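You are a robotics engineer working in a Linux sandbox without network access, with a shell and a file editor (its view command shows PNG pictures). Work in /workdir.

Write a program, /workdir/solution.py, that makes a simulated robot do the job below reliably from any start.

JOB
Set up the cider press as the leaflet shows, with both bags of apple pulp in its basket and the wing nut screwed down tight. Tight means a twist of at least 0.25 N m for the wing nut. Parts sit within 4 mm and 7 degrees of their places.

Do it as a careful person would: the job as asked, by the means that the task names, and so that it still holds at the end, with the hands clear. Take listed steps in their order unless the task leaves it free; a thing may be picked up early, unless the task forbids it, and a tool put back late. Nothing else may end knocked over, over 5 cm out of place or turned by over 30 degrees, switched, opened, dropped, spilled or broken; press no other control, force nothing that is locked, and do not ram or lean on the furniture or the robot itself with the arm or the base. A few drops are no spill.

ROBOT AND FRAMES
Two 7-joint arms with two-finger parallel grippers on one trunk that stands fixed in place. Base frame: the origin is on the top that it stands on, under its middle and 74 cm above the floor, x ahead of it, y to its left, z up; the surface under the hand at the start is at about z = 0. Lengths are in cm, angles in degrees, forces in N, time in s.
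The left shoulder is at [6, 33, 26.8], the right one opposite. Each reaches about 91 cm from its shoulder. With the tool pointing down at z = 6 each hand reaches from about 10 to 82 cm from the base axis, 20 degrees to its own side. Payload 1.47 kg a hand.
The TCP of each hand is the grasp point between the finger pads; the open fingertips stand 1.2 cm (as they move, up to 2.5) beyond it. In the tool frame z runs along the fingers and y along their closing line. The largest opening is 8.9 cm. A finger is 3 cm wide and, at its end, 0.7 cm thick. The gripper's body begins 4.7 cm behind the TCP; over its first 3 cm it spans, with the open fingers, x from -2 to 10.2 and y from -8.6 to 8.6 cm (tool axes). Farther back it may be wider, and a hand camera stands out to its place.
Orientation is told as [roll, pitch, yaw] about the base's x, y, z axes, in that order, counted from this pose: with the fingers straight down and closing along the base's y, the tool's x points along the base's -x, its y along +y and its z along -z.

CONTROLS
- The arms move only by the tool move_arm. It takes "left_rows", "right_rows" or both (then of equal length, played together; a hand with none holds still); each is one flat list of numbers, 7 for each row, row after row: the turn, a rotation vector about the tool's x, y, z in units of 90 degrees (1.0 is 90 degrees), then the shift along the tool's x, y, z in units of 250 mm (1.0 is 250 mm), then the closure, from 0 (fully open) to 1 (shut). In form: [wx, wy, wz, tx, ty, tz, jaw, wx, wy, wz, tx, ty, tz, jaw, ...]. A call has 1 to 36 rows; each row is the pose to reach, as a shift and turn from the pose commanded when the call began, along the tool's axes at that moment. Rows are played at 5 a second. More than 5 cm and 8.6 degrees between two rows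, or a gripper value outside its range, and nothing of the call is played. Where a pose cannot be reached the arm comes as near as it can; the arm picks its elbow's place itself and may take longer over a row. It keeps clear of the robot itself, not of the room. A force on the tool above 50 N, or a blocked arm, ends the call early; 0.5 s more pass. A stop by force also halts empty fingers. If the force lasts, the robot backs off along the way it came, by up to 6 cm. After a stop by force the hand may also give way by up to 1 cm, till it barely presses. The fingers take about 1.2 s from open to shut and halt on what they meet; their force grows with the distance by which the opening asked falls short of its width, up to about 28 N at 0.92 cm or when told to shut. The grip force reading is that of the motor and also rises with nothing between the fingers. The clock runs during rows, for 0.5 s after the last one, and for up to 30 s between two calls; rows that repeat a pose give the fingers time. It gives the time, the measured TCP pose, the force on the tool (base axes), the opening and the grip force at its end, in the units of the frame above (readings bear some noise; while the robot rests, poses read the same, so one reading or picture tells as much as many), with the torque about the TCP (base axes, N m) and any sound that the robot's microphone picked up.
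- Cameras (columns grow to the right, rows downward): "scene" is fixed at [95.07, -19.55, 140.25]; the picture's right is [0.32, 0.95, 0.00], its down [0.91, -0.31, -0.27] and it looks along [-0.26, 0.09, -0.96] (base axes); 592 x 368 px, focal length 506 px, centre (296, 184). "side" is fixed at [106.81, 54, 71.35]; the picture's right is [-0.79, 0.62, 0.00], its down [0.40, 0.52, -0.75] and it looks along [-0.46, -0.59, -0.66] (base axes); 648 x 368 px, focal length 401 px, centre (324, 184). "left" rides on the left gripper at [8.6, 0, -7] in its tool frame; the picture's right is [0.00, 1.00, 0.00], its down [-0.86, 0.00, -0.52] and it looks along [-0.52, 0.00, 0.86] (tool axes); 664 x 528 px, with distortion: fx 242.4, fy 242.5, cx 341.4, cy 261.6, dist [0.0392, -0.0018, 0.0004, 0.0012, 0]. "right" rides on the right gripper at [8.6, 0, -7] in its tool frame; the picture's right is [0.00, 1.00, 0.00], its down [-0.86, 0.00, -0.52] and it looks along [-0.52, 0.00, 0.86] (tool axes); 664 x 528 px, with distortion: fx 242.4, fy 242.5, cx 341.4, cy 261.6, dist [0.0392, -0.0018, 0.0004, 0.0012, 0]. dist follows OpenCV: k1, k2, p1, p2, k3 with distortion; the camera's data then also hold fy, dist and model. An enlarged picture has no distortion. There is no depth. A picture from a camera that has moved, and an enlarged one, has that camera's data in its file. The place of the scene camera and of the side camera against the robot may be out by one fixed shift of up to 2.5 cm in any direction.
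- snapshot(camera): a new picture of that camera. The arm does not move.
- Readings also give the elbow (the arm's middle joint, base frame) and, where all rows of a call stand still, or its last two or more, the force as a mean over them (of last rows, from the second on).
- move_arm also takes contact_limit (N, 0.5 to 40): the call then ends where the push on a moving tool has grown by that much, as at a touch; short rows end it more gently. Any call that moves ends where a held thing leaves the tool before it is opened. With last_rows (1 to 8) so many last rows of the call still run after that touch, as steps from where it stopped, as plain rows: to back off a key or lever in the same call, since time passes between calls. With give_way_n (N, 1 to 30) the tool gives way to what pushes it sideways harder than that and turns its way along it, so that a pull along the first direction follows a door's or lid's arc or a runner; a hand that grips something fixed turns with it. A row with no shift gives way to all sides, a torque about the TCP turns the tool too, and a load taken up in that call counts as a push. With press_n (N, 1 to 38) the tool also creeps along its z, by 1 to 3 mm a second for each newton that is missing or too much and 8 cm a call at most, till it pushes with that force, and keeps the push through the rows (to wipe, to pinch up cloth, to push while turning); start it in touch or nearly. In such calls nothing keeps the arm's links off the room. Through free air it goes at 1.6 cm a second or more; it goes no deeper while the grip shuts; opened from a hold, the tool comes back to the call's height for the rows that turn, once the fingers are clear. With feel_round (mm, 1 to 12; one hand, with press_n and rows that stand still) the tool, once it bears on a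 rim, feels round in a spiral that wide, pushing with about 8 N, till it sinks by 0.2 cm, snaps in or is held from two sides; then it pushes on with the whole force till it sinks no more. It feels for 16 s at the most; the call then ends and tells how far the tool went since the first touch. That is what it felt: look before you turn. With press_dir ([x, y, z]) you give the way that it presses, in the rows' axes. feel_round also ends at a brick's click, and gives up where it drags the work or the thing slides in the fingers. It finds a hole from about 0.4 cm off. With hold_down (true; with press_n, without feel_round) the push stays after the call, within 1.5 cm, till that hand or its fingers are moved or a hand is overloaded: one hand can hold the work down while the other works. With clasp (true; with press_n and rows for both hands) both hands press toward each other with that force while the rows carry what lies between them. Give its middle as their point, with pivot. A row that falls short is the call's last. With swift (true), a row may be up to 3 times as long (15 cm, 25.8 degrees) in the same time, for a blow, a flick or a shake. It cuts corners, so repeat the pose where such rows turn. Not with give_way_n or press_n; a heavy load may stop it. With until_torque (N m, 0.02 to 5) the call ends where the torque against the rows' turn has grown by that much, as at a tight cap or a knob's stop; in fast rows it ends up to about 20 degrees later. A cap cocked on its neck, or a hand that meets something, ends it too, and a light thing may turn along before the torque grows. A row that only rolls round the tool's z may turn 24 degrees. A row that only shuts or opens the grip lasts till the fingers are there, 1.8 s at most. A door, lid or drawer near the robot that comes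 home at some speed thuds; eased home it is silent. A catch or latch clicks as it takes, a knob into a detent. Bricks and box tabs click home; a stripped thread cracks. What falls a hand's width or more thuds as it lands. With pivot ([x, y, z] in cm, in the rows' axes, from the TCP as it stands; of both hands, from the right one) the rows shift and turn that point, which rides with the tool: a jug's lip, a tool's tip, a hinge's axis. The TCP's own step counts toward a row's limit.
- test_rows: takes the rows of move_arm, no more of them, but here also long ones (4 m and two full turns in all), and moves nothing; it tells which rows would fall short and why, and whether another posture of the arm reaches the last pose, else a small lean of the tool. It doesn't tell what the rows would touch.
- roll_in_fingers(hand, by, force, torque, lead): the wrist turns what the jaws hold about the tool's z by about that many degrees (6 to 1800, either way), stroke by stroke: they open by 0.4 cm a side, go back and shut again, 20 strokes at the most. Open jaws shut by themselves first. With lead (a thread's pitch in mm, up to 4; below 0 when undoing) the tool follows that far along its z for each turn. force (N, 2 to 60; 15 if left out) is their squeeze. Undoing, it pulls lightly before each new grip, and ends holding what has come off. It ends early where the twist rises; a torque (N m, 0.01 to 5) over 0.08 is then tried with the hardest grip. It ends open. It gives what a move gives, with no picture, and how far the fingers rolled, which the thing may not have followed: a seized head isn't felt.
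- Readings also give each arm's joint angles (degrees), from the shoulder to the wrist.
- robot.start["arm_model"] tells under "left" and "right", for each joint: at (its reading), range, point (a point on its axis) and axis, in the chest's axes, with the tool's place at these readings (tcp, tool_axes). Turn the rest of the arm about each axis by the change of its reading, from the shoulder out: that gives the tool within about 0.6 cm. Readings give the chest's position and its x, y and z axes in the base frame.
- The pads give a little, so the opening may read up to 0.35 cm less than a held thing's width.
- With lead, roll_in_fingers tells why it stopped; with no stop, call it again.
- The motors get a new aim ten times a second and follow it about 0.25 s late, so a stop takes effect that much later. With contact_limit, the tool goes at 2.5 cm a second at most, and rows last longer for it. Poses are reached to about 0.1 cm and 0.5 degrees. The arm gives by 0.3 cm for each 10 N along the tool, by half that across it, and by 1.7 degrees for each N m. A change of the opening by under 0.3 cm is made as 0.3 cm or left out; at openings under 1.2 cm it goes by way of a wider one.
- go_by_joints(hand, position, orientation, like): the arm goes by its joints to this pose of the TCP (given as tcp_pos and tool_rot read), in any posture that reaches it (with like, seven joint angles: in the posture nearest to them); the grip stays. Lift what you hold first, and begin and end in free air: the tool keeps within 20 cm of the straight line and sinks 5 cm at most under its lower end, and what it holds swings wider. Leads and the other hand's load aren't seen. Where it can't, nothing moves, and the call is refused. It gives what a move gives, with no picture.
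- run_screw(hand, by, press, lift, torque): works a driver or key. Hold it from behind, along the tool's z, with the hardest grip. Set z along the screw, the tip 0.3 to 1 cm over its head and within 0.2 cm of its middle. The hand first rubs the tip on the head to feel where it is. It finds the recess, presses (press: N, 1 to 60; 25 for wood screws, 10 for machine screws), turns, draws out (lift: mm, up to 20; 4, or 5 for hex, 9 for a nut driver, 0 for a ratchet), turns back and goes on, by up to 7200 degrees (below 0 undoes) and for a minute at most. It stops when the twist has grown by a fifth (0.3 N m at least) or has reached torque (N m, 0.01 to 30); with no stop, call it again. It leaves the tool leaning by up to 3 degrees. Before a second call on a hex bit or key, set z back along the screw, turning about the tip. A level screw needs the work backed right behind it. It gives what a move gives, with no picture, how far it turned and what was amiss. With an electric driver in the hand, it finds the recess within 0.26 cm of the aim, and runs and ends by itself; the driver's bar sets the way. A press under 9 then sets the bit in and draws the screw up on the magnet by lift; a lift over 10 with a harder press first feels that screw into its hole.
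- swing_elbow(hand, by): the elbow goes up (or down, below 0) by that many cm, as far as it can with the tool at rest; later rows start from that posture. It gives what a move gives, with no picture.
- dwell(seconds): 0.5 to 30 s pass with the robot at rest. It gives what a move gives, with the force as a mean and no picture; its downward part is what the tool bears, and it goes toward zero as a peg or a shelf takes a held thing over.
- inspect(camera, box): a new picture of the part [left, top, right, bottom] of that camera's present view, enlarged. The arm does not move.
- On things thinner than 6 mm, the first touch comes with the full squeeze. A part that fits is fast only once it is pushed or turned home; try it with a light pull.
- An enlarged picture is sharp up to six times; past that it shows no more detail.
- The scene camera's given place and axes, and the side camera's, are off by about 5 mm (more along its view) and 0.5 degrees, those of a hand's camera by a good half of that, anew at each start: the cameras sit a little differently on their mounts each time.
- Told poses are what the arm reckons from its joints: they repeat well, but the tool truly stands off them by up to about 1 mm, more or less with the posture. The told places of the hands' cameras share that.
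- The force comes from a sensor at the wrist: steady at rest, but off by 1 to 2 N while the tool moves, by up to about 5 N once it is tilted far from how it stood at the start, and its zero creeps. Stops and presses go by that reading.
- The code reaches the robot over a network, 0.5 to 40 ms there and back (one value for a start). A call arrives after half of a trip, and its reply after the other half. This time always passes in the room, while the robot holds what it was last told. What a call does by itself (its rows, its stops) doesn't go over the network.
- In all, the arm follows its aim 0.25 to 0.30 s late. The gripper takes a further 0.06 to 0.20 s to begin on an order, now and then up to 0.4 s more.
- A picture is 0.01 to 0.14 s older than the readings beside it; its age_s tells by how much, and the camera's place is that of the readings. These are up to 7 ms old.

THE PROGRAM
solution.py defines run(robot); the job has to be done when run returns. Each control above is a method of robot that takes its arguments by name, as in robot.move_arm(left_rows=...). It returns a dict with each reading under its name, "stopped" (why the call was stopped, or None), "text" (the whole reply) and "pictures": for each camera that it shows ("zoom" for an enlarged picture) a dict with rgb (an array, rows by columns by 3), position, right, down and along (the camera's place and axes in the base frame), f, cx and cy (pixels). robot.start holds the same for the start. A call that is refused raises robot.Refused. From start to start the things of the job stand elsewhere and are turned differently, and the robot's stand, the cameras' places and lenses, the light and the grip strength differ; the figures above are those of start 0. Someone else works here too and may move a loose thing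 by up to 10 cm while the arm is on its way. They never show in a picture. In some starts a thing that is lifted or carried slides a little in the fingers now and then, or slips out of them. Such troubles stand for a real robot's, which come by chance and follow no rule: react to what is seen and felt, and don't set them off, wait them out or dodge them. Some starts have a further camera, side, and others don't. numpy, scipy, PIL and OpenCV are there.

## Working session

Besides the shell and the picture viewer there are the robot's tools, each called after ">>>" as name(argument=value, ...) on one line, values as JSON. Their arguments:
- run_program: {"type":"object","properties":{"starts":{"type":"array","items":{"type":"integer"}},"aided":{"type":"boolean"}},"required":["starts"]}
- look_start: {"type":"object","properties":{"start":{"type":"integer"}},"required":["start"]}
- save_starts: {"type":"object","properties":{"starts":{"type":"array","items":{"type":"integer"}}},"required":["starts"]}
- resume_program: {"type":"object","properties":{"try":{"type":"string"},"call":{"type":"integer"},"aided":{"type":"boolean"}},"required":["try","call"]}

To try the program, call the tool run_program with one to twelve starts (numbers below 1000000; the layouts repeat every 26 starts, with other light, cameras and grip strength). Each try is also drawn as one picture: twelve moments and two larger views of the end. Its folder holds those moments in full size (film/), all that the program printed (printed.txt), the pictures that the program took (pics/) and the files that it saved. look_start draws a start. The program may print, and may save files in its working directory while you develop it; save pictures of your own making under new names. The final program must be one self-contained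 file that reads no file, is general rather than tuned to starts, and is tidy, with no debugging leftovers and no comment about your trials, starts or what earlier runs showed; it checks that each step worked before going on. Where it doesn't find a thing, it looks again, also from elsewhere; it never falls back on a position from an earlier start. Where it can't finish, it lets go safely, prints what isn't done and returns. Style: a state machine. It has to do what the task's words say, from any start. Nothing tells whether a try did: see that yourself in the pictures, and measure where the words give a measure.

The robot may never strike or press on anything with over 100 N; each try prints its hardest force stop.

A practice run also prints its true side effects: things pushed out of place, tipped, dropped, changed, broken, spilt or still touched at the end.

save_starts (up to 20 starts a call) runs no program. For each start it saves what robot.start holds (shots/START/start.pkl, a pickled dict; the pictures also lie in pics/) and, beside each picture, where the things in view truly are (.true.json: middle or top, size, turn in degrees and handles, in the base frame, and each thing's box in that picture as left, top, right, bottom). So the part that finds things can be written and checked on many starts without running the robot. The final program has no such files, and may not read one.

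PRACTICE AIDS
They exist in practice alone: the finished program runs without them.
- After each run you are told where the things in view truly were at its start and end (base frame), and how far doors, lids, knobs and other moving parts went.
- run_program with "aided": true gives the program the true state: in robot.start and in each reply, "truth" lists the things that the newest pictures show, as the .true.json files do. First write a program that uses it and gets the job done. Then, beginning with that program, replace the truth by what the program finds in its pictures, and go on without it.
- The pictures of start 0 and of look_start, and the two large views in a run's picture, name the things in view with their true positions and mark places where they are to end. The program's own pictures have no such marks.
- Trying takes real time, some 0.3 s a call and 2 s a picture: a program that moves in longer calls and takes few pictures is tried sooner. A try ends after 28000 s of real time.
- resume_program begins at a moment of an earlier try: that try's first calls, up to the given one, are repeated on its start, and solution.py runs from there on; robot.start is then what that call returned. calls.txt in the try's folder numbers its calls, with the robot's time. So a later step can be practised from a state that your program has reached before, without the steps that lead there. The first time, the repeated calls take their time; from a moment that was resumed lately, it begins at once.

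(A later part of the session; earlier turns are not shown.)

```bash
cd /workdir && cat dev/lib0.py && cat dev/kin.py && cat dev/viz.py && cat montage.py
```

```text
import math, time, pickle
import numpy as np, cv2
from scipy.spatial.transform import Rotation as Rot
R0 = np.diag([-1.0, 1.0, -1.0])
def rpy(r,p,y): return Rot.from_euler("xyz",[r,p,y],degrees=True).as_matrix()@R0
def down(y): return rpy(0,0,y)
def to_rpy(R): return Rot.from_matrix(R@R0).as_euler("xyz",degrees=True)
class Arm:
    def __init__(s, robot, name):
        s.robot, s.name = robot, name
        s.read(robot.start); s.sync(); s.jaw = max(0,1-s.width/8.88) if s.width<8.7 else 0
    def read(s, r):
        n=s.name; s.r=r
        s.p=np.array(r[n+"_tcp_pos"],float); s.R=rpy(*r[n+"_tool_rot"])
        s.F=np.array(r[n+"_wrist_force"]); s.T=np.array(r[n+"_wrist_torque"]); s.width=r[n+"_gripper_width"]; s.q=np.array(r[n+"_joint angles"])
    def sync(s): s.cp, s.cR = s.p.copy(), s.R.copy()
    def rows(s, poses):
        out=[]
        for p,R,j in poses:
            out+=list(Rot.from_matrix(s.cR.T@R).as_rotvec()/(math.pi/2))+list(s.cR.T@(p-s.cp)/25)+[j]
        return [float(v) for v in out]
    def play(s, poses, **kw):
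        r=s.robot.move_arm(**{s.name+"_rows":s.rows(poses)},**kw)
        s.read(r); s.jaw=poses[-1][2]
        if r["stopped"] or kw.get("press_n") or kw.get("give_way_n"): s.sync()
        else: s.cp,s.cR=poses[-1][0].copy(),poses[-1][1].copy()
        return r
    def go(s,p=None,R=None,jaw=None,step=4.0,turn=8.0,hold=0,**kw):
        p=s.cp if p is None else np.array(p,float); R=s.cR if R is None else R; jaw=s.jaw if jaw is None else jaw
        p0,Ra=s.cp.copy(),s.cR.copy()
        rv=Rot.from_matrix(Ra.T@R).as_rotvec()
        n=max(1,int(math.ceil(max(np.linalg.norm(p-p0)/step,math.degrees(np.linalg.norm(rv))/turn))))
        poses=[(p0+(p-p0)*k/n,Ra@Rot.from_rotvec(rv*k/n).as_matrix(),jaw) for k in range(1,n+1)]
        poses+=[poses[-1]]*hold
        for i in range(0,len(poses),36):
            r=s.play(poses[i:i+36],**kw)
            if r["stopped"]: break
        return r
    def show(s,tag=""):
        print(tag,s.name,"p",s.p.round(2),"rot",to_rpy(s.R).round(1),"F",s.F,"T",s.T,"w",s.width,"q",s.q.round(0),"stop",s.r["stopped"])
def project(cam,P):
    P=np.atleast_2d(P)-cam["position"]
    x,y,z=P@cam["right"],P@cam["down"],P@cam["along"]
    x=x/z;y=y/z
    if "dist" in cam:
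        k1,k2,p1,p2,k3=cam["dist"]; r2=x*x+y*y; g=1+k1*r2+k2*r2*r2+k3*r2**3
        x,y=x*g+2*p1*x*y+p2*(r2+2*x*x),y*g+p1*(r2+2*y*y)+2*p2*x*y
    return np.c_[cam["f"]*x+cam["cx"],cam.get("fy",cam["f"])*y+cam["cy"]]
def zoom_on(robot,name,cam,P,rad):
    uv=project(cam,np.array(P,float))[0]; d=np.dot(np.array(P)-cam["position"],cam["along"]); r=rad*cam["f"]/d
    H,W=cam["rgb"].shape[:2]
    box=[max(0,uv[0]-r),max(0,uv[1]-r*H/W),min(W,uv[0]+r),min(H,uv[1]+r*H/W)]
    if box[2]-box[0]<8 or box[3]-box[1]<8: return None
    return robot.inspect(camera=name,box=[int(round(b)) for b in box])["pictures"]["zoom"]
def things(r,name): return [t for t in r["truth"] if t["name"]==name]
def tool(h,tilt): return down(h-180)@Rot.from_euler("y",-tilt,degrees=True).as_matrix()
def tip(w): return -3.0+math.sqrt(30.25-(w/2-0.89)**2)
def jaw(w): return min(1,max(0,1-w/8.88))
def dirv(a): return np.array([math.cos(math.radians(a)),math.sin(math.radians(a)),0.0])
def grip_tcp(xy,low,h,tilt,w,depth,px=0.0):
    """TCP such that the lowest pad corner is at height low and the pad point (px, tip-depth) lies over xy"""
    R=tool(h,tilt); t=tip(w)
    q=R@np.array([px,0,t-depth]); lo=min((R@np.array([s*1.5,0,t]))[2] for s in (1,-1))
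    return np.array([xy[0]-q[0],xy[1]-q[1],low-lo])
Z=np.array([0,0,1.0])
def wrap(a): return (a+180)%360-180
def heading(R):
    y=R[:,1]; return math.degrees(math.atan2(y[1],y[0]))+90
def tilt_of(R): return math.degrees(math.atan2(-R[2,0],-R[2,2]))
def travel(A,p,h,tilt,step=4.5,**kw):
    sh=np.array([6,33 if A.name=="left" else -33]); az=lambda p: math.degrees(math.atan2(p[1]-sh[1],p[0]-sh[0]))
    p=np.array(p,float); p0=A.cp.copy(); h0=az(p0)+wrap(heading(A.cR)-az(p0)); t0=tilt_of(A.cR); h1=az(p)+wrap(h-az(p))
    q7=A.q[6]*(1 if A.name=="left" else -1)
    if abs(h0-az(p0)-q7)>180: h0+=360*np.sign(q7)
    n=max(1,int(math.ceil(max(np.linalg.norm(p-p0)/step,math.hypot(h1-h0,tilt-t0)/8))))
    poses=[(p0+(p-p0)*k/n,tool(h0+(h1-h0)*k/n,t0+(tilt-t0)*k/n),A.jaw) for k in range(1,n+1)]
    for i in range(0,n,36):
        r=A.play(poses[i:i+36],**kw)
        if r["stopped"]: print("STOP",r["text"]); break
    if np.linalg.norm(A.p-p)>0.5: print("SHORT",r["text"])
    return r
def extra(r): return [l for l in r["text"].split("\n") if not l.startswith(("left_","right_","chest","time_s")) and "joints allow" not in l]
def spin(axis, angle):
    """Rotation matrices about one unit axis, for an array of angles in radians."""
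    k = np.array([[0, -axis[2], axis[1]], [axis[2], 0, -axis[0]], [-axis[1], axis[0], 0]])
    return np.eye(3) + np.sin(angle)[:, None, None] * k + (1 - np.cos(angle))[:, None, None] * (k @ k)


class Chain:
    """Kinematics of one arm, for many postures at once."""

    def __init__(self, start, side):
        model, chest = start["arm_model"][side], np.array(start["chest axes"], float)
        self.at = np.array(model["at"], float)
        self.range = np.array(model["range"], float)
        self.points = np.array(model["point"]) @ chest + start["chest position"]
        self.axes = np.array(model["axis"]) @ chest
        self.axes /= np.linalg.norm(self.axes, axis=1, keepdims=True)
        self.tcp = np.array(model["tcp"]) @ chest + start["chest position"]
        self.tool = (np.array(model["tool_axes"]) @ chest).T
        self.shoulder = self.points[0]
        self.sense = np.sign(self.axes[0, 2])

    def forward(self, q):
        turn, shift = np.tile(np.eye(3), (len(q), 1, 1)), np.zeros((len(q), 3))
        points, axes = [], []
        for j in range(7):
            points.append(turn @ self.points[j] + shift)
            axes.append(turn @ self.axes[j])
            turn = turn @ spin(self.axes[j], np.radians(q[:, j] - self.at[j]))
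            shift = points[-1] - turn @ self.points[j]
        return turn @ self.tcp + shift, turn @ self.tool, np.stack(points, 1), np.stack(axes, 1)

    def solve(self, poses):
        """Elbow-up joint angles for tool poses, with each one's remaining error in cm."""
        pos, rot = poses[:, :3, 3], poses[:, :3, :3]
        out = pos - 24 * rot[:, :, 2] - self.shoulder
        bearing = np.degrees(np.arctan2(out[:, 1], out[:, 0]))
        facing = np.degrees(np.arctan2(rot[:, 1, 1], rot[:, 0, 1])) + 90
        q = np.tile([0.0, 10, 0, 110, 0, 70, 0], (len(pos), 1))
        q[:, 0], q[:, 6] = self.sense * bearing, -self.sense * wrap(facing - bearing)
        free = [0, 1, 3, 4, 5, 6]
        for _ in range(18):
            p, r, points, axes = self.forward(q)
            error = np.c_[pos - p, 10 * np.cross(r, rot, axis=1).sum(2)]
            jac = np.concatenate([np.cross(axes, p[:, None] - points), 20 * axes], 2)[:, free]
            step = np.linalg.solve(jac @ jac.transpose(0, 2, 1) + 2 * np.eye(6), jac @ error[..., None])[..., 0]
            q[:, free] += np.degrees(step * np.minimum(1, 0.5 / (np.abs(step).max(1, keepdims=True) + 1e-9)))
            q[:, 3] = np.maximum(q[:, 3], 22)
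        q[:, 6] = wrap(q[:, 6])
        return q, np.linalg.norm(error, axis=1)
import sys; sys.path.insert(0,"/workdir"); sys.path.insert(0,"/workdir/dev")
from lib0 import *
from montage import montage
def rectify(cam,o,ex,ey,xr,yr,s,grid=1.0):
    xs=np.arange(xr[0],xr[1],1/s); ys=np.arange(yr[0],yr[1],1/s)
    X,Y=np.meshgrid(xs,ys); P=np.array(o)+X[...,None]*np.array(ex)+Y[...,None]*np.array(ey)
    uv=project(cam,P.reshape(-1,3)).reshape(*X.shape,2).astype(np.float32)-0.5
    im=cv2.remap(cam["rgb"],uv[...,0],uv[...,1],cv2.INTER_CUBIC)
    if grid:
        ov=im.copy()
        for g in np.arange(math.ceil(xr[0]/grid)*grid,xr[1],grid):
            u=int(round((g-xr[0])*s)); cv2.line(ov,(u,0),(u,im.shape[0]),(255,0,255) if abs(g)<1e-6 else (0,255,0),1)
        for g in np.arange(math.ceil(yr[0]/grid)*grid,yr[1],grid):
            u=int(round((g-yr[0])*s)); cv2.line(ov,(0,u),(im.shape[1],u),(255,0,255) if abs(g)<1e-6 else (0,255,0),1)
        im=cv2.addWeighted(im,0.65,ov,0.35,0)
        for g in np.arange(math.ceil(xr[0]/grid)*grid,xr[1],grid):
            cv2.putText(im,"%g"%g,(int((g-xr[0])*s)+1,im.shape[0]-3),0,0.35,(255,255,0),1)
        for g in np.arange(math.ceil(yr[0]/grid)*grid,yr[1],grid):
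            cv2.putText(im,"%g"%g,(1,int((g-yr[0])*s)-1),0,0.35,(255,255,0),1)
    return im
import sys, numpy as np
from PIL import Image, ImageDraw
def montage(files, cols, out, scale=1.0, labels=None):
    ims=[Image.open(f).convert("RGB") if isinstance(f,str) else Image.fromarray(f) for f in files]
    if scale!=1: ims=[i.resize((int(i.width*scale),int(i.height*scale)),Image.LANCZOS) for i in ims]
    w=max(i.width for i in ims); h=max(i.height for i in ims)
    rows=(len(ims)+cols-1)//cols
    M=Image.new("RGB",(w*cols,h*rows))
    d=ImageDraw.Draw(M)
    for k,i in enumerate(ims):
        M.paste(i,((k%cols)*w,(k//cols)*h))
        lab=labels[k] if labels else (files[k][-28:] if isinstance(files[k],str) else str(k))
        d.rectangle([(k%cols)*w,(k//cols)*h,(k%cols)*w+6*len(lab)+4,(k//cols)*h+12],fill=(0,0,0))
        d.text(((k%cols)*w+2,(k//cols)*h),lab,fill=(255,255,0))
    M.save(out)
if __name__=="__main__":
    montage(sys.argv[4:],int(sys.argv[2]),sys.argv[1],float(sys.argv[3]))
```

```bash
cd /workdir && cat dev/e6.py && cat dev/e7.py
```

```text
LOG=[]
def run(robot):
    L,Rr=Arm(robot,"left"),Arm(robot,"right")
    sp=2; axis=np.array([54.5,1.7,0])-0.45*dirv(sp)
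    def tr(r,name,near):
        c=things(r,name)
        if not c: return None
        t=min(c,key=lambda t:np.linalg.norm(np.array(t["centre"])-near)); return t
    def rel(t): 
        if t is None: return None
        return (Rot.from_euler("z",-sp,degrees=True).apply(np.array(t["centre"])-axis).round(2).tolist(),t["yaw"],t["tilt"],t["foot_top_z"])
    def own(A,tag):
        r=robot.snapshot(camera=A.name); LOG.append((tag,r["pictures"][A.name],r["truth"],A.p.copy(),A.R.copy(),A.width)); return r
    def see(tag,P=None,rad=24):
        z=zoom_on(robot,"side",robot.start["pictures"]["side"],axis+14*Z if P is None else P,rad); LOG.append((tag,z,None))
    def job(A,name,k,coff,gp,low,dh,t,wopen,w,depth,tgt,tyaw,zrel,ztop,px=0,yaw=None,wrel=None,lim=4,side=0,release=True):
        T=things(robot.start,name)[k]; yaw=T["yaw"]+90 if yaw is None else yaw
        o=np.array([*T["centre"][:2],T["foot_top_z"][0]])-coff*dirv(yaw); h=yaw+dh
        g=grip_tcp(o+gp[0]*dirv(yaw)+gp[1]*dirv(yaw+90),o[2]+low,h,t,w,depth,px); off=g-o
        A.go([*A.cp[:2],max(A.cp[2],30)],jaw=jaw(wopen)); travel(A,[*g[:2],30],h,t); A.go(g+5*Z); own(A,name+" pre"); A.go(g+1*Z); r=A.go(g,step=1,contact_limit=5)
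        if r["stopped"]: A.show("HIT")
        r=A.go(jaw=1); w1=A.width; A.go(g+(ztop-o[2])*Z,hold=2); print(name,"w",w1,A.width,"F",A.F,"grip",r[A.name+"_grip_force"],extra(r))
        h2=h+tyaw-yaw; off2=Rot.from_euler("z",h2-h,degrees=True).apply(off); P=axis+tgt[0]*dirv(sp)+tgt[1]*dirv(sp+90)
        travel(A,P+off2+ztop*Z+side*dirv(tyaw),h2,t); zo=min(ztop,max(zrel+2,15 if "bag" in name else 0)) if coff or tgt!=(0,0) else ztop
        A.go(P+off2+zo*Z+side*dirv(tyaw)); A.go(P+off2+zo*Z,hold=1); r=own(A,name+" over"); s=tr(r,name,P+zo*Z); print("  over",rel(s))
        if s:
            err=np.array(s["centre"])-(P+coff*dirv(tyaw)+(zo+T["size"][2]/2)*Z); 
            if np.linalg.norm(err)>0.25: print("  correcting",err.round(2)); off2=off2-err; A.go(P+off2+zo*Z)
        r=A.go(P+off2+zrel*Z,step=0.5,contact_limit=lim); print("  down: bottom z %.2f"%(A.p-off2)[2],"F",A.F,r["stopped"] and r["stopped"][:60]); see(name+" down")
        if not release: return
        r=A.go(jaw=jaw(wrel or wopen),hold=2); print("  open",extra(r),A.F); A.go(A.cp-4*A.cR[:,2]); A.go([*A.cp[:2],30]); r=own(A,name+" done"); print("  done",rel(tr(r,name,P+zrel*Z)))
    L.go([40,38,38])
    job(Rr,"drain plate",0,0,(0,0),0.65,100,37,4.5,2.6,1.2,(0,0),50,4,23,px=-0.3,yaw=0)
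    job(Rr,"basket half",1,3.55,(6.28,0),6.1,90,-18,3,1.2,2,(0,0),sp,4,24,side=1,wrel=2.3)
    job(Rr,"basket half",0,3.55,(6.28,0),6.1,-90,-18,3,1.2,2,(0,0),sp+180,4,24,side=1,wrel=2.3)
    for k,s in ((0,-1),(1,1)):
        job(Rr,"lock staple",k,0,(0,0),2.75,-90*0+180*0,0,2.2,0.8,0.7,(0,8*s),sp+0,11.9,24,yaw=3,wrel=1.8)
    travel(Rr,[40,-38,36],0,0)
    job(L,"apple pulp bag",1,2.95,(2.8,3.3),5.6,90,0,7,5,0.7,(0,0),sp,9.1,24,wrel=6.0)
    job(L,"apple pulp bag",0,2.95,(2.8,3.3),5.6,90,0,7,5,0.7,(0,0),sp+180,9.1,24,wrel=6.0)
    job(L,"half-moon plate",1,2.95,(3.0,-1.0),1.35,90,-30,3,1.5,0.9,(0,0),sp,11.5,24,wrel=2.2)
    job(L,"half-moon plate",0,2.95,(3.0,1.0),1.35,-90,-30,3,1.5,0.9,(0,0),sp+180,11.5,24,wrel=2.2)
    travel(L,[40,38,36],0,0)
    for k,s in ((0,1),(1,-1)):
        job(Rr,"press block",k,0,(2.7,0),1.0,0,0,4.2,2.6,0.8,(0,2.4*s),sp,14,24,yaw=3,wrel=3.3)
    travel(Rr,[40,-38,36],0,0)
    job(L,"thrust plate",0,0,(0,0),0.75,0,0,4.5,2.9,0.7,(0,0),-40,17,23.2,yaw=0)
    job(L,"brass washer",0,0,(0,0),-0.3,0,0,4.8,3.4,0.7,(0,0),-40,19,23.2,yaw=0)
    job(L,"wing nut",0,0,(0,0),1.8,90,0,4.8,3.2,0.7,(0,0),-90,19,23.2,yaw=0,release=False)
    pickle.dump(LOG,open("views.pkl","wb"))
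def pose(p,R):
    T=np.eye(4); T[:3,:3]=R; T[:3,3]=p; return T
def run(robot):
    A=Arm(robot,"right"); c=Chain(robot.start,"right")
    def joints(p,h,t):
        R=tool(h,t); q,e=c.solve(pose(p,R)[None]); t0=A.r["time_s"]; w=time.time()
        r=robot.go_by_joints(hand="right",position=[float(v) for v in p],orientation=[float(v) for v in to_rpy(R)],like=[float(v) for v in q[0]])
        A.read(r); A.sync(); print("joints",p,h,t,"dt %.1f real %.1f"%(r["time_s"]-t0,time.time()-w),"err",(A.p-p).round(2),"q",A.q.round(0),"mine",q[0].round(0),extra(r))
    def cart(p,h,t):
        A.sync(); q,e=c.solve(pose(p,tool(h,t))[None]); t0=A.r["time_s"]; w=time.time(); travel(A,p,h,t); print("cart",p,h,t,"dt %.1f real %.1f"%(A.r["time_s"]-t0,time.time()-w),"err",(A.p-p).round(2),"q",A.q.round(0),"mine",q[0].round(0))
    joints([45,-25,36],10,0)
    cart([65,-35,30],90,-20); cart([35,-40,30],-90,-20); cart([55,5,32],100,30); cart([40,-20,30],-120,0); cart([62,-30,20],0,0)
    tgt=np.array([62,-30,20.0])
    for d in ([0,0,0],[0.05,0,0],[0.15,0,0],[0.15,0.1,0],[0,0.1,0],[0,0,-1],[0,0,-2],[0.3,0,-2],[0,0,-2]):
        A.sync(); A.go(tgt+d,tool(0,0)); print(d,(A.p-tgt-d).round(2),to_rpy(A.R).round(1))
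    cart([50,-20,36],0,0)
    P=np.array([0,0,40,0,0,0,0.0]); 
    print(robot.test_rows(right_rows=A.rows([(np.array([80,-20,36.]),A.R,0),(np.array([50,-20,36.]),tool(200,0),0)]))["text"])
    # leaflet, last panels
    lf=things(robot.start,"press leaflet")[0]; cc=np.array(lf["centre"]); ex=dirv(lf["yaw"]); n=dirv(lf["yaw"]-90); up=-n*19.3+26.5*Z; up/=np.linalg.norm(up)
    L=Arm(robot,"left"); cl=Chain(robot.start,"left"); log=[]
    for i,j in ((15,-10.5),(5,-1.5)):
        P=cc+ex*i+up*j; R=tool(10,-20); p=P+n*20+Z*16-R@np.array([8.6,0,-7]); q,e=cl.solve(pose(p,R)[None])
        r=robot.go_by_joints(hand="left",position=[float(v) for v in p+12*Z],orientation=[float(v) for v in to_rpy(R)],like=[float(v) for v in q[0]]); L.read(r); L.sync(); L.go(p+[0,0,4])
        cam=robot.snapshot(camera="left")["pictures"]["left"]; log.append(("leaf",zoom_on(robot,"left",cam,P,7),P,ex,up)); L.go(p+14*Z)
    pickle.dump(log,open("views.pkl","wb"))
```

```bash
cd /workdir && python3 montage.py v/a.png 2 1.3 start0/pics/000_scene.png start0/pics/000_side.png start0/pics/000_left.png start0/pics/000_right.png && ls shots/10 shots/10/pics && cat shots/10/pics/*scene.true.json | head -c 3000
```

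```text
shots/10:
pics
start.pkl

shots/10/pics:
000_left.json
000_left.png
000_left.true.json
000_right.json
000_right.png
000_right.true.json
000_scene.json
000_scene.png
000_scene.true.json
000_side.json
000_side.png
000_side.true.json
{"time_s": 0.0, "things": [{"name": "press pan", "centre": [54.5, 1.7, 11.1], "size": [18.2, 20.6, 22.6], "yaw": 92.0, "tilt": 0, "foot_top_z": [-0.2, 22.4], "box": [281, 123, 337, 182]}, {"name": "drain plate", "centre": [40.7, -19.7, 1.6], "size": [11.7, 11.7, 2.4], "yaw": 93.0, "tilt": 0, "foot_top_z": [0.4, 2.8], "box": [220, 154, 254, 188]}, {"name": "basket half", "centre": [40.6, -35.4, 5.4], "size": [17.5, 6.8, 10.0], "yaw": 93.0, "tilt": 0, "foot_top_z": [0.4, 10.4], "box": [179, 183, 224, 227]}, {"name": "lock staple", "centre": [62.0, -38.0, 2.7], "size": [0.8, 3.6, 4.2], "yaw": 93.0, "tilt": 0, "foot_top_z": [0.6, 4.8], "box": [234, 250, 244, 260]}, {"name": "apple pulp bag", "centre": [44.6, 22.0, 3.9], "size": [11.2, 5.3, 7.0], "yaw": 90.0, "tilt": 0, "foot_top_z": [0.4, 7.4], "box": [320, 79, 347, 111]}, {"name": "half-moon plate", "centre": [44.1, 38.0, 1.8], "size": [11.5, 5.6, 2.8], "yaw": 90.0, "tilt": 0, "foot_top_z": [0.4, 3.2], "box": [349, 55, 376, 82]}, {"name": "press block", "centre": [56.9, -21.8, 1.7], "size": [2.6, 9.2, 2.6], "yaw": 93.0, "tilt": 0, "foot_top_z": [0.4, 3.0], "box": [252, 196, 278, 220]}, {"name": "basket half", "centre": [51.1, -34.8, 5.4], "size": [17.5, 6.8, 10.0], "yaw": 93.0, "tilt": 0, "foot_top_z": [0.4, 10.4], "box": [203, 205, 246, 250]}, {"name": "lock staple", "centre": [61.6, -31.0, 2.7], "size": [0.8, 3.6, 4.2], "yaw": 93.0, "tilt": 0, "foot_top_z": [0.6, 4.8], "box": [249, 234, 259, 243]}, {"name": "apple pulp bag", "centre": [54.1, 22.0, 3.9], "size": [11.2, 5.3, 7.0], "yaw": 90.0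, "tilt": 0, "foot_top_z": [0.4, 7.4], "box": [339, 97, 368, 129]}, {"name": "half-moon plate", "centre": [53.1, 38.0, 1.8], "size": [11.5, 5.6, 2.8], "yaw": 90.0, "tilt": 0, "foot_top_z": [0.4, 3.2], "box": [367, 71, 394, 98]}, {"name": "press block", "centre": [56.5, -15.8, 1.7], "size": [2.6, 9.2, 2.6], "yaw": 93.0, "tilt": 0, "foot_top_z": [0.4, 3.0], "box": [265, 182, 290, 207]}, {"name": "thrust plate", "centre": [64.8, 20.5, 1.4], "size": [8.0, 8.0, 2.0], "yaw": 90.0, "tilt": 0, "foot_top_z": [0.4, 2.4], "box": [357, 127, 380, 149]}, {"name": "brass washer", "centre": [64.8, 29.5, 1.4], "size": [3.4, 3.4, 0.4], "yaw": 90.0, "tilt": 0, "foot_top_z": [1.2, 1.6], "box": [381, 115, 392, 124]}, {"name": "wing nut", "centre": [64.5, 39.5, 2.0], "size": [10.8, 3.2, 3.2], "yaw": 90.0, "tilt": 0, "foot_top_z": [0.4, 3.6], "box": [394, 88, 416, 111]}, {"name": "press leaflet", "centre": [19.9, 5.7, 13.3], "size": [42.0, 19.3, 26.5], "yaw": 87.0, "tilt": 0, "foot_top_z": [0.0, 26.5], "box": [181, 0, 309, 139]}]}
```

View /workdir/v/a.png

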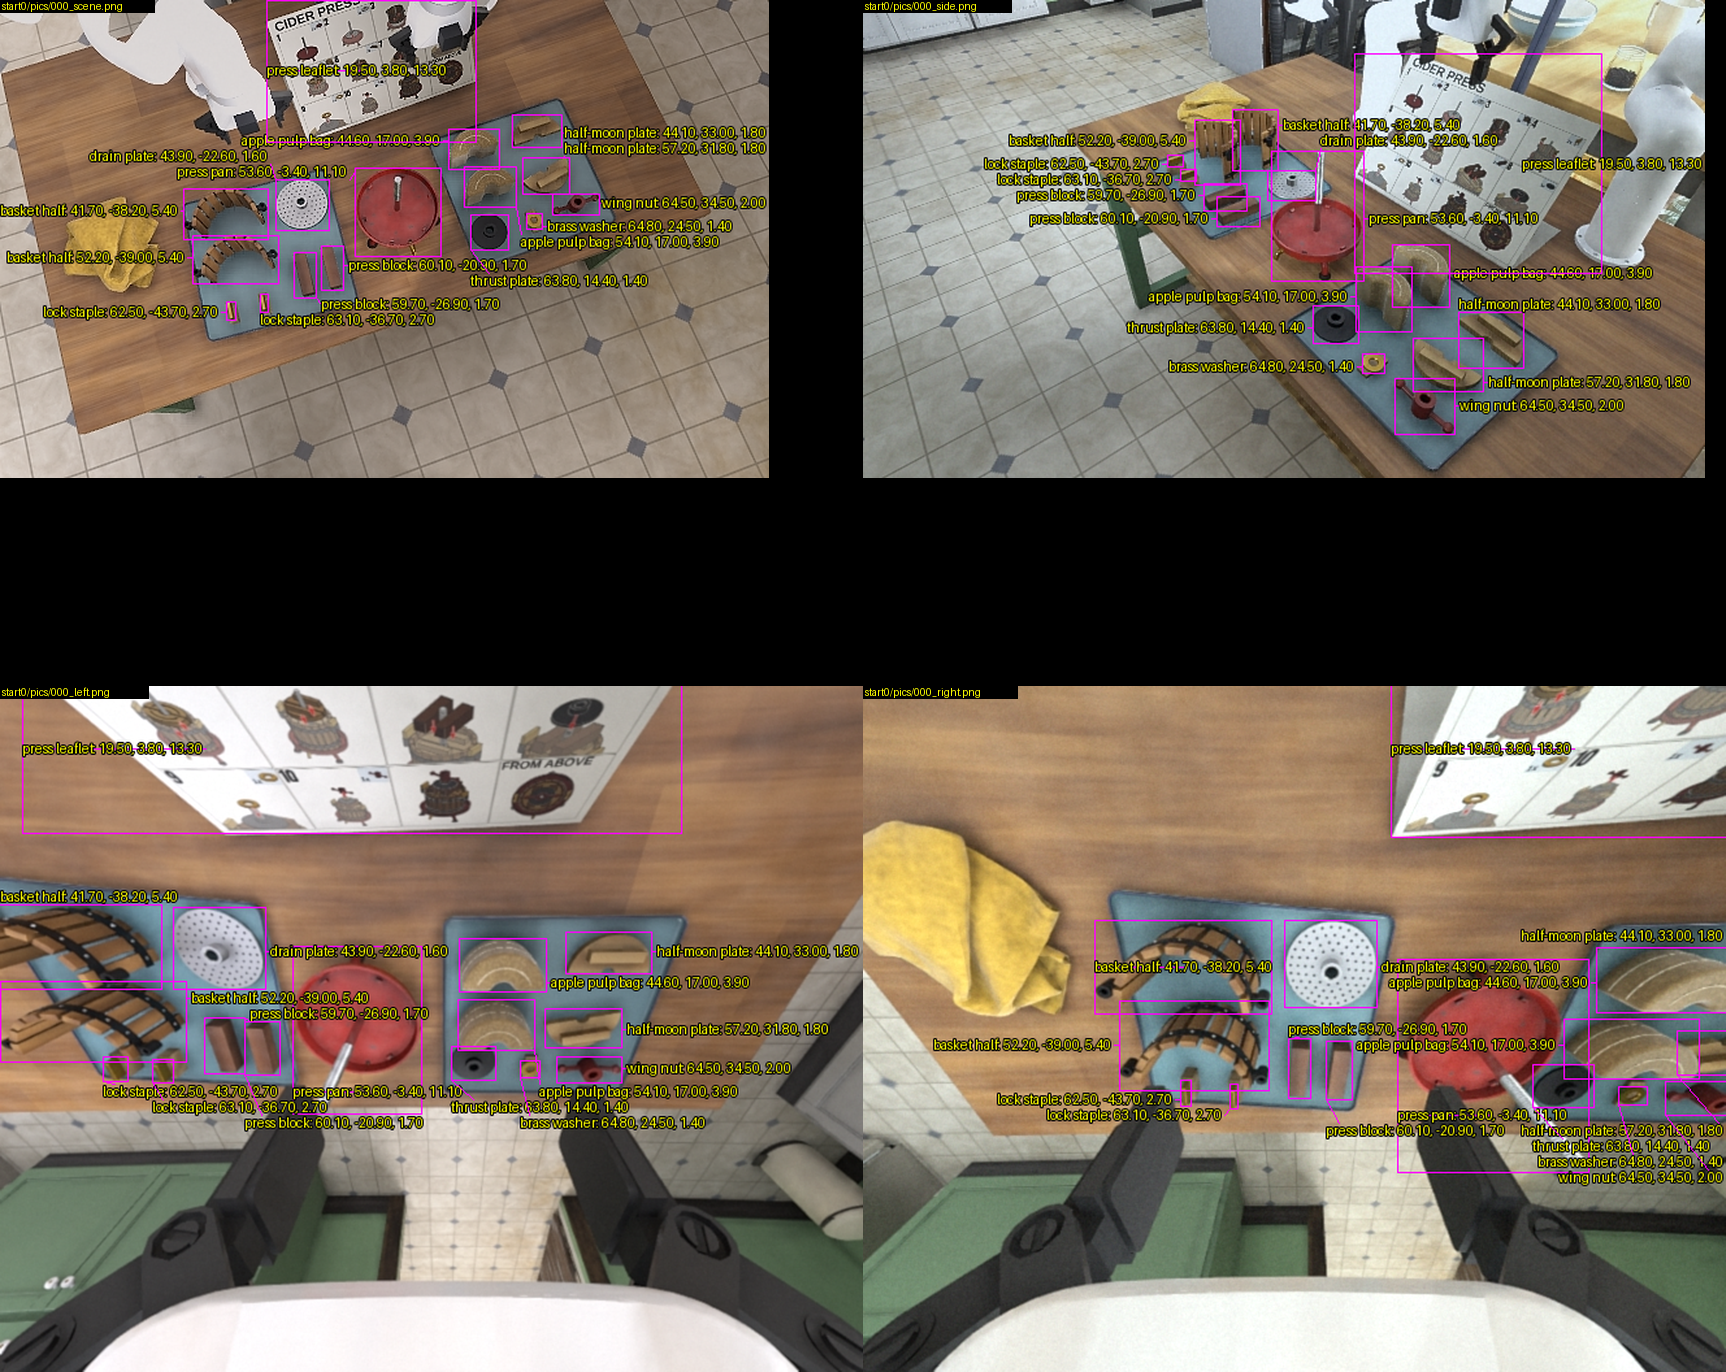

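```bash
cd /workdir && python3 montage.py v/a.png 3 1.0 $(for i in 1 2 3 4 5 6 7 8 9 10 11 12; do echo shots/$i/pics/000_scene.png; done) && python3 - <<'E'
import json,pickle
for i in range(13):
    s=pickle.load(open(f'/workdir/shots/{i}/start.pkl','rb'))
    seen={}
    for c in s['pictures']:
        for t in json.load(open(f'/workdir/shots/{i}/pics/000_{c}.true.json'))['things']:
            seen[(t['name'],tuple(t['centre']))]=t
    print(i,list(s['pictures']), s['left_tcp_pos'],s['right_tcp_pos'])
    print('   ',' '.join(f"{k[0].split()[-1][:5] if 'plate' not in k[0] else k[0][:5]}({k[1][0]:.0f},{k[1][1]:.0f},{t['yaw']:.0f}{',T%d'%t['tilt'] if t['tilt'] else ''})" for k,t in sorted(seen.items())))
E
```

```text
0 ['scene', 'right', 'left', 'side'] [38.13, 8.95, 38.34] [38.25, -25.85, 32.1]
    bag(45,17,90) bag(54,17,90) half(42,-38,85) half(52,-39,85) washe(65,24,90) drain(44,-23,85) half-(44,33,90) half-(57,32,-79) stapl(62,-44,85) stapl(63,-37,85) block(60,-27,85) block(60,-21,85) leafl(20,4,92) pan(54,-3,91) thrus(64,14,8) nut(64,34,90)
1 ['scene', 'right', 'left', 'side'] [43.07, 16.97, 28.0] [37.63, -10.92, 30.93]
    bag(36,32,-99) bag(48,23,145) half(40,-28,88) half(50,-29,88) washe(65,34,90) drain(41,-13,88) half-(44,43,90) half-(55,40,-5) stapl(61,-33,88) stapl(61,-26,88) block(57,-16,88) block(57,-10,88) leafl(21,-6,91) pan(52,7,94) thrus(65,26,90) nut(64,44,90)
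2 ['scene', 'right', 'left', 'side'] [39.72, 23.81, 33.42] [37.29, -11.89, 38.49]
    bag(45,32,92) bag(55,32,92) half(45,-23,92) half(56,-23,92) washe(65,40,92) drain(47,-7,173) half-(44,48,92) half-(53,48,92) stapl(66,-19,92) stapl(67,-26,92) block(62,-4,92) block(62,-10,92) leafl(20,2,80) pan(52,12,91) thrus(65,31,92) nut(64,50,92)
3 ['scene', 'right', 'left', 'side'] [38.06, 9.2, 32.4] [38.38, -25.9, 30.39]
    bag(29,27,82) bag(54,17,90) half(46,-39,91) half(56,-39,91) washe(65,24,90) drain(46,-23,91) half-(44,33,90) half-(53,33,90) stapl(67,-35,91) stapl(67,-42,91) block(62,-20,91) block(63,-26,91) leafl(19,-2,92) pan(48,-4,87) thrus(65,16,90) nut(64,34,90)
4 ['scene', 'right', 'left', 'side'] [38.32, 25.88, 35.18] [38.88, -4.68, 32.35]
    bag(45,34,126) bag(54,37,90) half(41,-20,94) half(51,-19,94) washe(65,44,90) drain(40,-4,94) half-(44,53,90) half-(52,50,-86) stapl(62,-15,94) stapl(62,-22,94) block(56,-0,94) block(57,-6,94) leafl(18,5,85) pan(54,17,90) thrus(65,36,90) nut(64,54,90)
5 ['scene', 'right', 'left', 'side'] [40.75, 21.99, 31.59] [44.14, -13.85, 29.16]
    bag(33,7,133) bag(40,14,136) half(64,-45,171) half(81,-22,147) washe(42,26,136) drain(62,-21,147) half-(21,18,136) half-(28,24,136) stapl(84,-11,147) stapl(90,-15,147) block(69,-6,147) block(74,-10,147) leafl(49,-19,149,T112) pan(54,0,137) thrus(48,20,136) nut(35,33,136)
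6 ['scene', 'right', 'left', 'side'] [37.3, 11.91, 37.4] [39.4, -24.22, 30.07]
    bag(45,17,90) bag(54,17,90) half(39,-39,-23) half(54,-39,87) tray(53,-33,87) washe(65,24,90) drain(45,-23,87) half-(44,33,90) half-(55,35,34) stapl(64,-44,87) stapl(64,-37,87) block(61,-27,87) block(61,-21,87) pan(53,-2,86) thrus(65,16,90) nut(64,34,90)
7 ['scene', 'right', 'left', 'side'] [35.22, 17.12, 34.2] [34.17, -61.49, 36.54]
    bag(45,22,90) bag(54,22,90) half(46,-36,92) half(57,-36,92) washe(65,30,90) drain(47,-21,92) half-(44,38,90) half-(53,38,90) stapl(68,-33,92) stapl(68,-40,92) block(63,-17,92) block(63,-23,92) leafl(20,4,77) pan(52,3,90) thrus(65,20,90) nut(64,40,90)
8 ['scene', 'right', 'left', 'side'] [40.2, 22.95, 33.74] [42.57, -18.17, 28.14]
    bag(31,38,75) bag(54,27,90) half(46,-30,91) half(56,-30,91) tray(56,-24,91) washe(65,34,90) drain(46,-15,91) half-(44,43,90) half-(54,45,-67) stapl(67,-27,91) stapl(67,-34,91) block(62,-11,91) block(62,-17,91) pan(55,7,89) thrus(64,25,-154) nut(64,44,90)
9 ['scene', 'right', 'left', 'side'] [46.19, 2.75, 29.8] [37.22, -35.82, 30.48]
    bag(43,6,89) bag(52,6,89) half(38,-55,-27) half(55,-49,88) washe(63,14,89) drain(46,-33,88) half-(43,22,89) half-(52,22,89) stapl(66,-53,88) stapl(66,-46,88) block(62,-36,88) block(62,-30,88) pan(52,-14,90) tray(54,15,89) thrus(63,5,89) nut(63,24,89)
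10 ['scene', 'right', 'left', 'side'] [36.65, 13.87, 36.65] [36.8, -13.2, 31.4]
    bag(45,22,90) bag(54,22,90) half(41,-35,93) half(51,-35,93) washe(65,30,90) drain(41,-20,93) half-(44,38,90) half-(53,38,90) stapl(62,-31,93) stapl(62,-38,93) block(56,-16,93) block(57,-22,93) leafl(20,6,87) pan(54,2,92) thrus(65,20,90) nut(64,40,90)
11 ['scene', 'right', 'left', 'side'] [35.3, 16.95, 37.6] [34.93, -60.75, 36.79]
    bag(27,8,135) bag(33,15,135) half(65,-34,128) half(73,-28,128) washe(36,28,135) drain(56,-21,128) half-(15,19,135) half-(21,26,135) stapl(80,-19,128) stapl(84,-24,128) block(67,-9,128) block(70,-14,128) pan(46,-0,135) tray(28,22,135) thrus(44,20,100) nut(28,35,135)
12 ['scene', 'right', 'left', 'side'] [36.57, 14.02, 35.12] [37.69, -10.58, 37.95]
    bag(45,27,90) bag(54,27,90) half(43,-31,98) half(54,-29,98) washe(65,34,90) drain(42,-15,98) half-(43,44,48) half-(57,44,-88) stapl(64,-25,98) stapl(65,-32,98) block(58,-10,98) block(58,-16,98) leafl(17,-4,87) pan(49,8,87) thrus(65,26,90) nut(64,44,90)
```

View /workdir/v/a.png

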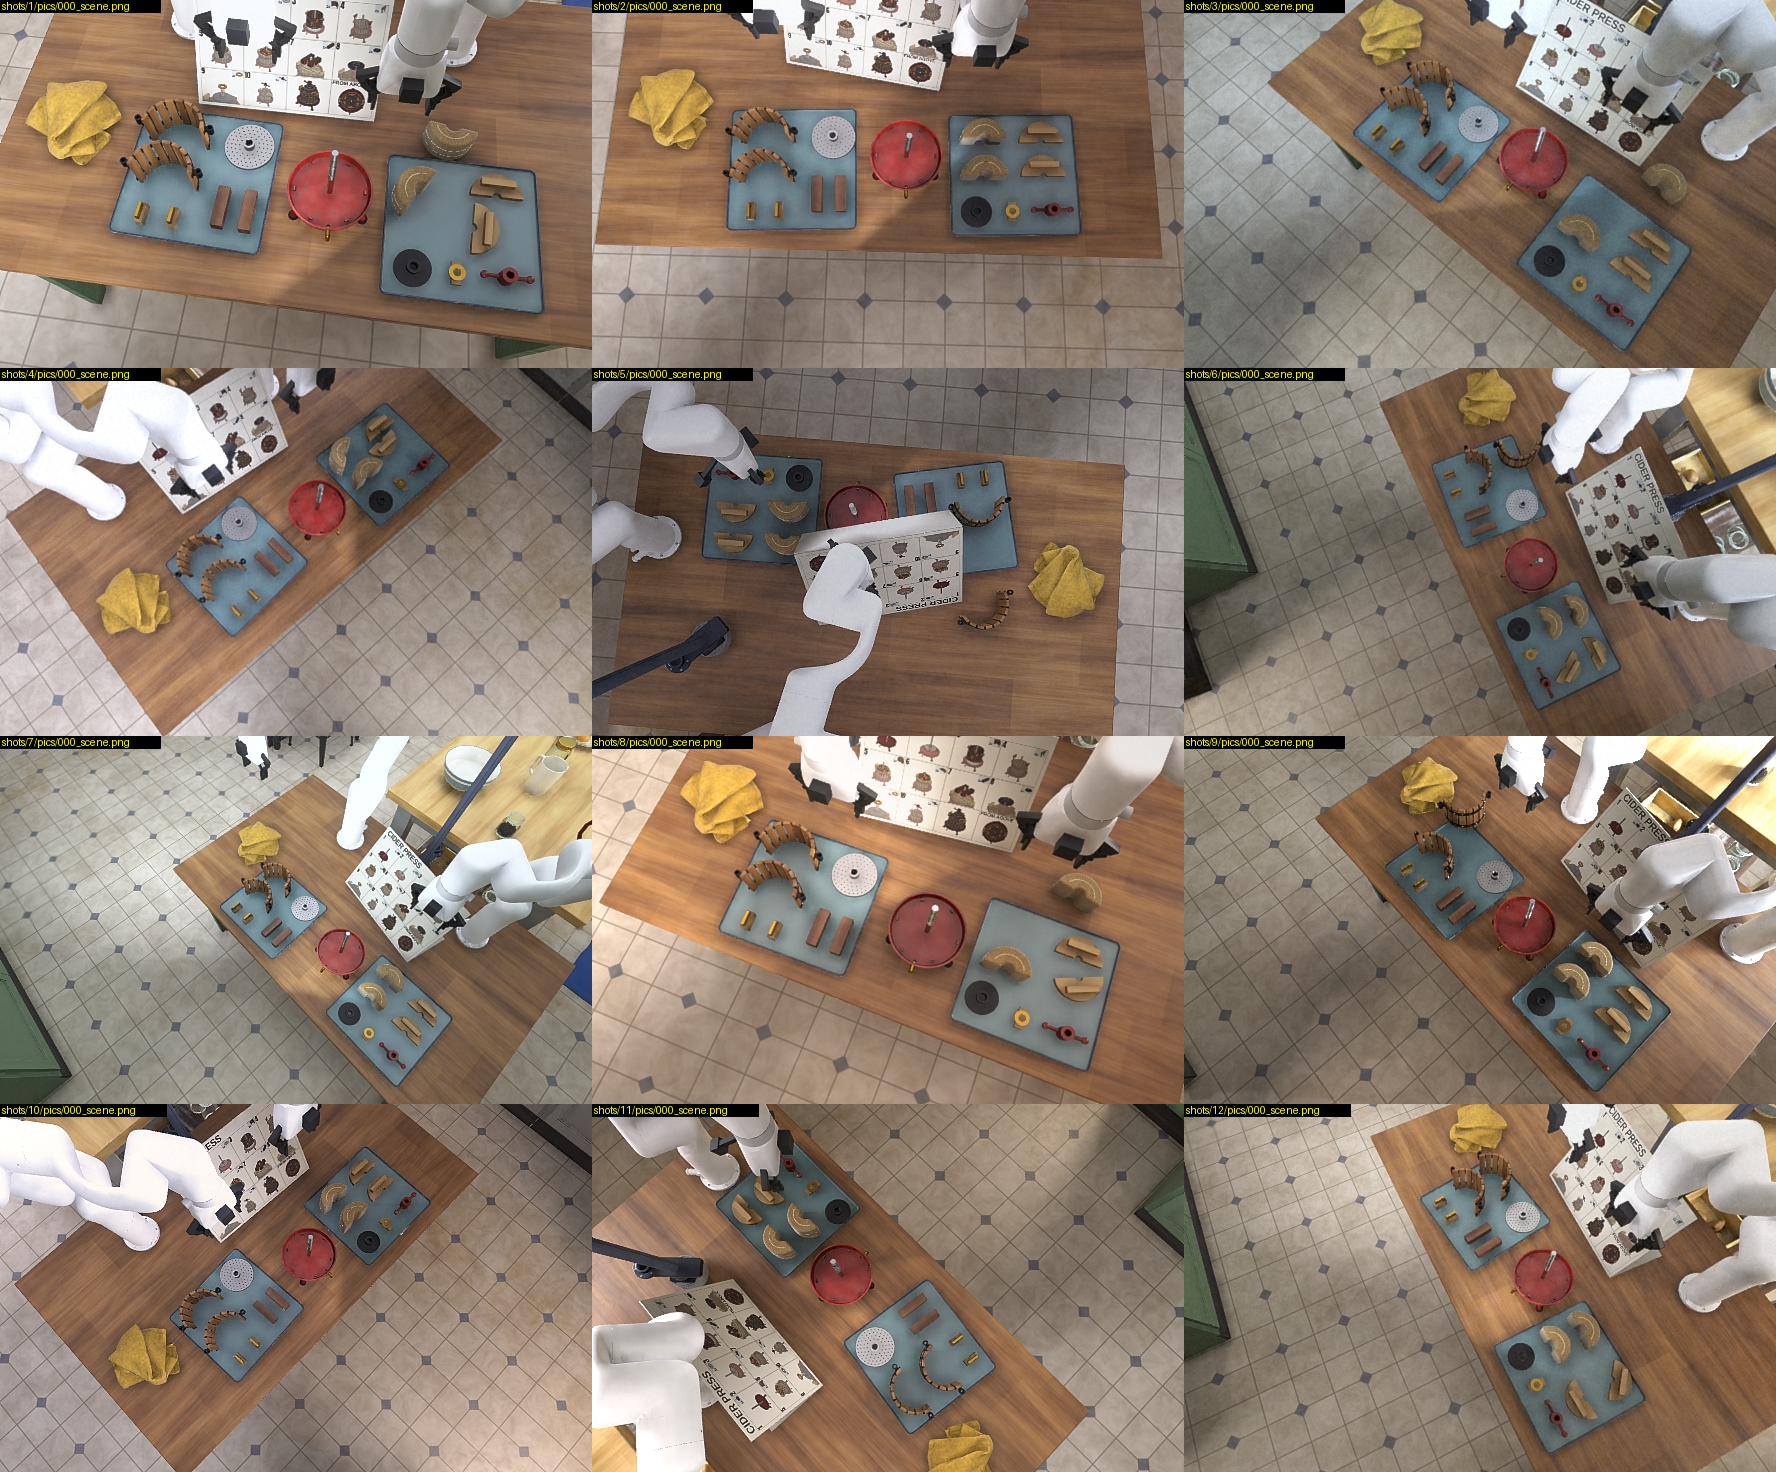

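```bash
cd /workdir && python3 - <<'E'
import sys; sys.path.insert(0,'dev')
import pickle, numpy as np
s=pickle.load(open('shots/10/start.pkl','rb'))
print(s.keys())
print(s['arm_model']['right'])
for k,v in s['pictures'].items(): print(k,{a:(b.shape if a=='rgb' else b) for a,b in v.items()})
L=pickle.load(open('dev/views10.pkl','rb'))
print(len(L)); print([ (l[0], len(l)) for l in L])
for f in ('runs/007_start10/views.pkl','runs/009_start10/views.pkl'):
    L=pickle.load(open(f,'rb')); print([l[0] for l in L])
E
cat dev/e2.py; cat dev/sheet.py
```

```text
dict_keys(['stopped', 'text', 'time_s', 'left_tcp_pos', 'left_tool_rot', 'left_wrist_force', 'left_wrist_torque', 'left_gripper_width', 'left_grip_force', 'left_joint angles', 'left_elbow', 'right_tcp_pos', 'right_tool_rot', 'right_wrist_force', 'right_wrist_torque', 'right_gripper_width', 'right_grip_force', 'right_joint angles', 'right_elbow', 'chest position', 'chest axes', 'pictures', 'arm_model'])
{'at': [63.35, -24.6, -24.93, 124.21, -10.23, 78.56, -137.52], 'range': [[-175.0, 175.0], [-116.0, 118.0], [-175.0, 175.0], [-3.0, 181.0], [-175.0, 175.0], [-95.0, 178.0], [-175.0, 175.0]], 'point': [[6.0, -33.0, 0.0], [6.0, -33.0, 0.0], [0.53, -43.9, 26.65], [4.45, -41.02, 28.63], [31.25, -18.34, 29.28], [31.25, -18.34, 29.28], [36.84, -13.2, 19.57]], 'axis': [[0.0, 0.0, 1.0], [-0.8938, 0.4485, 0.0], [-0.1867, -0.372, 0.9093], [-0.6385, 0.7493, 0.1755], [0.7224, 0.6622, -0.1991], [-0.6755, 0.7373, 0.0014], [-0.0016, 0.0005, -1.0]], 'slides': [False, False, False, False, False, False, False], 'tcp': [36.81, -13.19, 4.59], 'tool_axes': [[-1.0, -0.0003, 0.0016], [-0.0003, 1.0, 0.0005], [-0.0016, 0.0005, -1.0]]}
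scene {'position': array([ 72.68, -23.2 , 109.13]), 'right': array([0.7092, 0.705 , 0.    ]), 'down': array([ 0.6935, -0.6977, -0.1798]), 'along': array([-0.1268,  0.1275, -0.9837]), 'f': 325.0, 'cx': 296.0, 'cy': 184.0, 'age_s': 0.036, 'rgb': (368, 592, 3)}
right {'position': array([ 28.14, -13.21,  38.38]), 'right': array([-2.e-04,  1.e+00,  9.e-04]), 'down': array([ 8.566e-01, -3.000e-04,  5.160e-01]), 'along': array([ 5.160e-01,  8.000e-04, -8.566e-01]), 'f': 242.4, 'cx': 341.4, 'cy': 261.6, 'fy': 242.5, 'dist': array([ 0.0392, -0.0018,  0.0004,  0.0012,  0.    ]), 'model': 'radial', 'age_s': 0.023, 'rgb': (528, 664, 3)}
left {'position': array([27.92, 13.91, 43.66]), 'right': array([-0.0012,  1.    ,  0.0011]), 'down': array([8.559e-01, 5.000e-04, 5.173e-01]), 'along': array([ 0.5173,  0.0015, -0.8559]), 'f': 242.4, 'cx': 341.4, 'cy': 261.6, 'fy': 242.5, 'dist': array([ 0.0392, -0.0018,  0.0004,  0.0012,  0.    ]), 'model': 'radial', 'age_s': 0.018, 'rgb': (528, 664, 3)}
side {'position': array([90.74, 55.07, 87.88]), 'right': array([-0.8824,  0.4705,  0.    ]), 'down': array([ 0.3772,  0.7074, -0.5978]), 'along': array([-0.2812, -0.5275, -0.8017]), 'f': 359.1, 'cx': 324.0, 'cy': 184.0, 'age_s': 0.015, 'rgb': (368, 648, 3)}
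38
[('full', 4), ('basket half', 4), ('basket half', 4), ('drain plate', 4), ('lock staple', 4), ('press block', 4), ('full', 4), ('basket half', 4), ('lock staple', 4), ('press block', 4), ('full', 4), ('basket half', 4), ('lock staple', 4), ('full', 4), ('apple pulp bag', 4), ('apple pulp bag', 4), ('half-moon plate', 4), ('half-moon plate', 4), ('thrust plate', 4), ('brass washer', 4), ('wing nut', 4), ('full', 4), ('apple pulp bag', 4), ('half-moon plate', 4), ('thrust plate', 4), ('brass washer', 4), ('wing nut', 4), ('full', 4), ('press pan', 4), ('full', 4), ('press pan', 4), ('press pan', 4), ('basket half', 4), ('lock staple', 4), ('brass washer', 4), ('wing nut', 4), ('half-moon plate', 4), ('apple pulp bag', 4)]
['drain at', 'drain lifted', 'drain over', 'drain over', 'drain down', 'drain done', 'basket pre', 'basket lifted', 'basket lifted', 'basket over', 'basket over', 'basket done', 'basket done', 'basket pre', 'basket lifted', 'basket lifted', 'basket over', 'basket over', 'basket done', 'basket done']
['drain plate pre', 'drain plate over', 'drain plate down', 'drain plate done', 'basket half pre', 'basket half over', 'basket half down', 'basket half done', 'basket half pre', 'basket half over', 'basket half down', 'basket half done', 'lock staple pre', 'lock staple over', 'lock staple down', 'lock staple done', 'lock staple pre', 'lock staple over', 'lock staple down', 'lock staple done', 'apple pulp bag pre', 'apple pulp bag over', 'apple pulp bag down', 'apple pulp bag done', 'apple pulp bag pre', 'apple pulp bag over', 'apple pulp bag down', 'apple pulp bag done', 'half-moon plate pre', 'half-moon plate over', 'half-moon plate down', 'half-moon plate done', 'half-moon plate pre', 'half-moon plate over', 'half-moon plate down', 'half-moon plate done',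 'press block pre', 'press block over', 'press block down', 'press block done', 'press block pre', 'press block over', 'press block down', 'press block done', 'thrust plate pre', 'thrust plate over', 'thrust plate down', 'thrust plate done', 'brass washer pre', 'brass washer over', 'brass washer down', 'brass washer done', 'wing nut pre', 'wing nut over', 'wing nut down']
def run(robot):
    L,Rr=Arm(robot,"left"),Arm(robot,"right")
    S=robot.start
    log=[]
    def shot(A,items):
        r=robot.snapshot(camera=A.name); cam=r["pictures"][A.name]
        log.append(("full",A.name,cam,r["truth"]))
        for n,k,rad in items:
            t=things(S,n)[k]; c=np.array(t["centre"])
            if n=="press pan": c[2]=5
            z=zoom_on(robot,A.name,cam,c,rad); log.append((n,k,z,t))
    A=Rr
    A.go([52,-35,26]); A.show(); shot(A,[("basket half",0,11),("basket half",1,11),("drain plate",0,8),("lock staple",0,4),("press block",0,7)])
    A.go([68,-33,16]); A.show(); shot(A,[("basket half",1,11),("lock staple",0,4),("press block",0,7)])
    A.go([58,-22,20],down(-60)); A.show(); shot(A,[("basket half",1,11),("lock staple",0,4)])
    A.go([45,-45,30],down(0))
    A=L
    A.go([45,25,30]); 
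    A.go([56,28,20]); A.show(); shot(A,[("apple pulp bag",0,8),("apple pulp bag",1,8),("half-moon plate",0,8),("half-moon plate",1,8),("thrust plate",0,6),("brass washer",0,4),("wing nut",0,7)])
    A.go([72,29,14]); A.show(); shot(A,[("apple pulp bag",1,8),("half-moon plate",1,8),("thrust plate",0,6),("brass washer",0,4),("wing nut",0,7)])
    A.go([62,20,28]); A.go([62,2,28]); A.show(); shot(A,[("press pan",0,12)])
    A.go([52,-8,28],down(50)); A.show(); shot(A,[("press pan",0,14)])
    A.go([45,35,35],down(0))
    cam=S["pictures"]["side"]
    for n,k,rad in [("press pan",0,22),("basket half",1,14),("lock staple",1,7),("brass washer",0,7),("wing nut",0,8),("half-moon plate",1,9),("apple pulp bag",1,9)]:
        t=things(S,n)[k]; log.append((n,k,zoom_on(robot,"side",cam,t["centre"],rad),t))
    pickle.dump(log,open("views.pkl","wb"))
import pickle,sys,cv2
sys.path.insert(0,"/workdir")
from montage import montage
log=pickle.load(open(sys.argv[1],"rb")); log=[l for l in log if any(k in l[0] for k in sys.argv[2].split(","))]
def fit(im,H=290,W=370):
    w=int(im.shape[1]*H/im.shape[0]); im=cv2.resize(im,(w,H),interpolation=cv2.INTER_AREA); a=max(0,(w-W)//2); return im[:,a:a+W]
montage([fit(l[1]["rgb"]) for l in log],5,"/workdir/v/a.png",1,[l[0] for l in log])
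```

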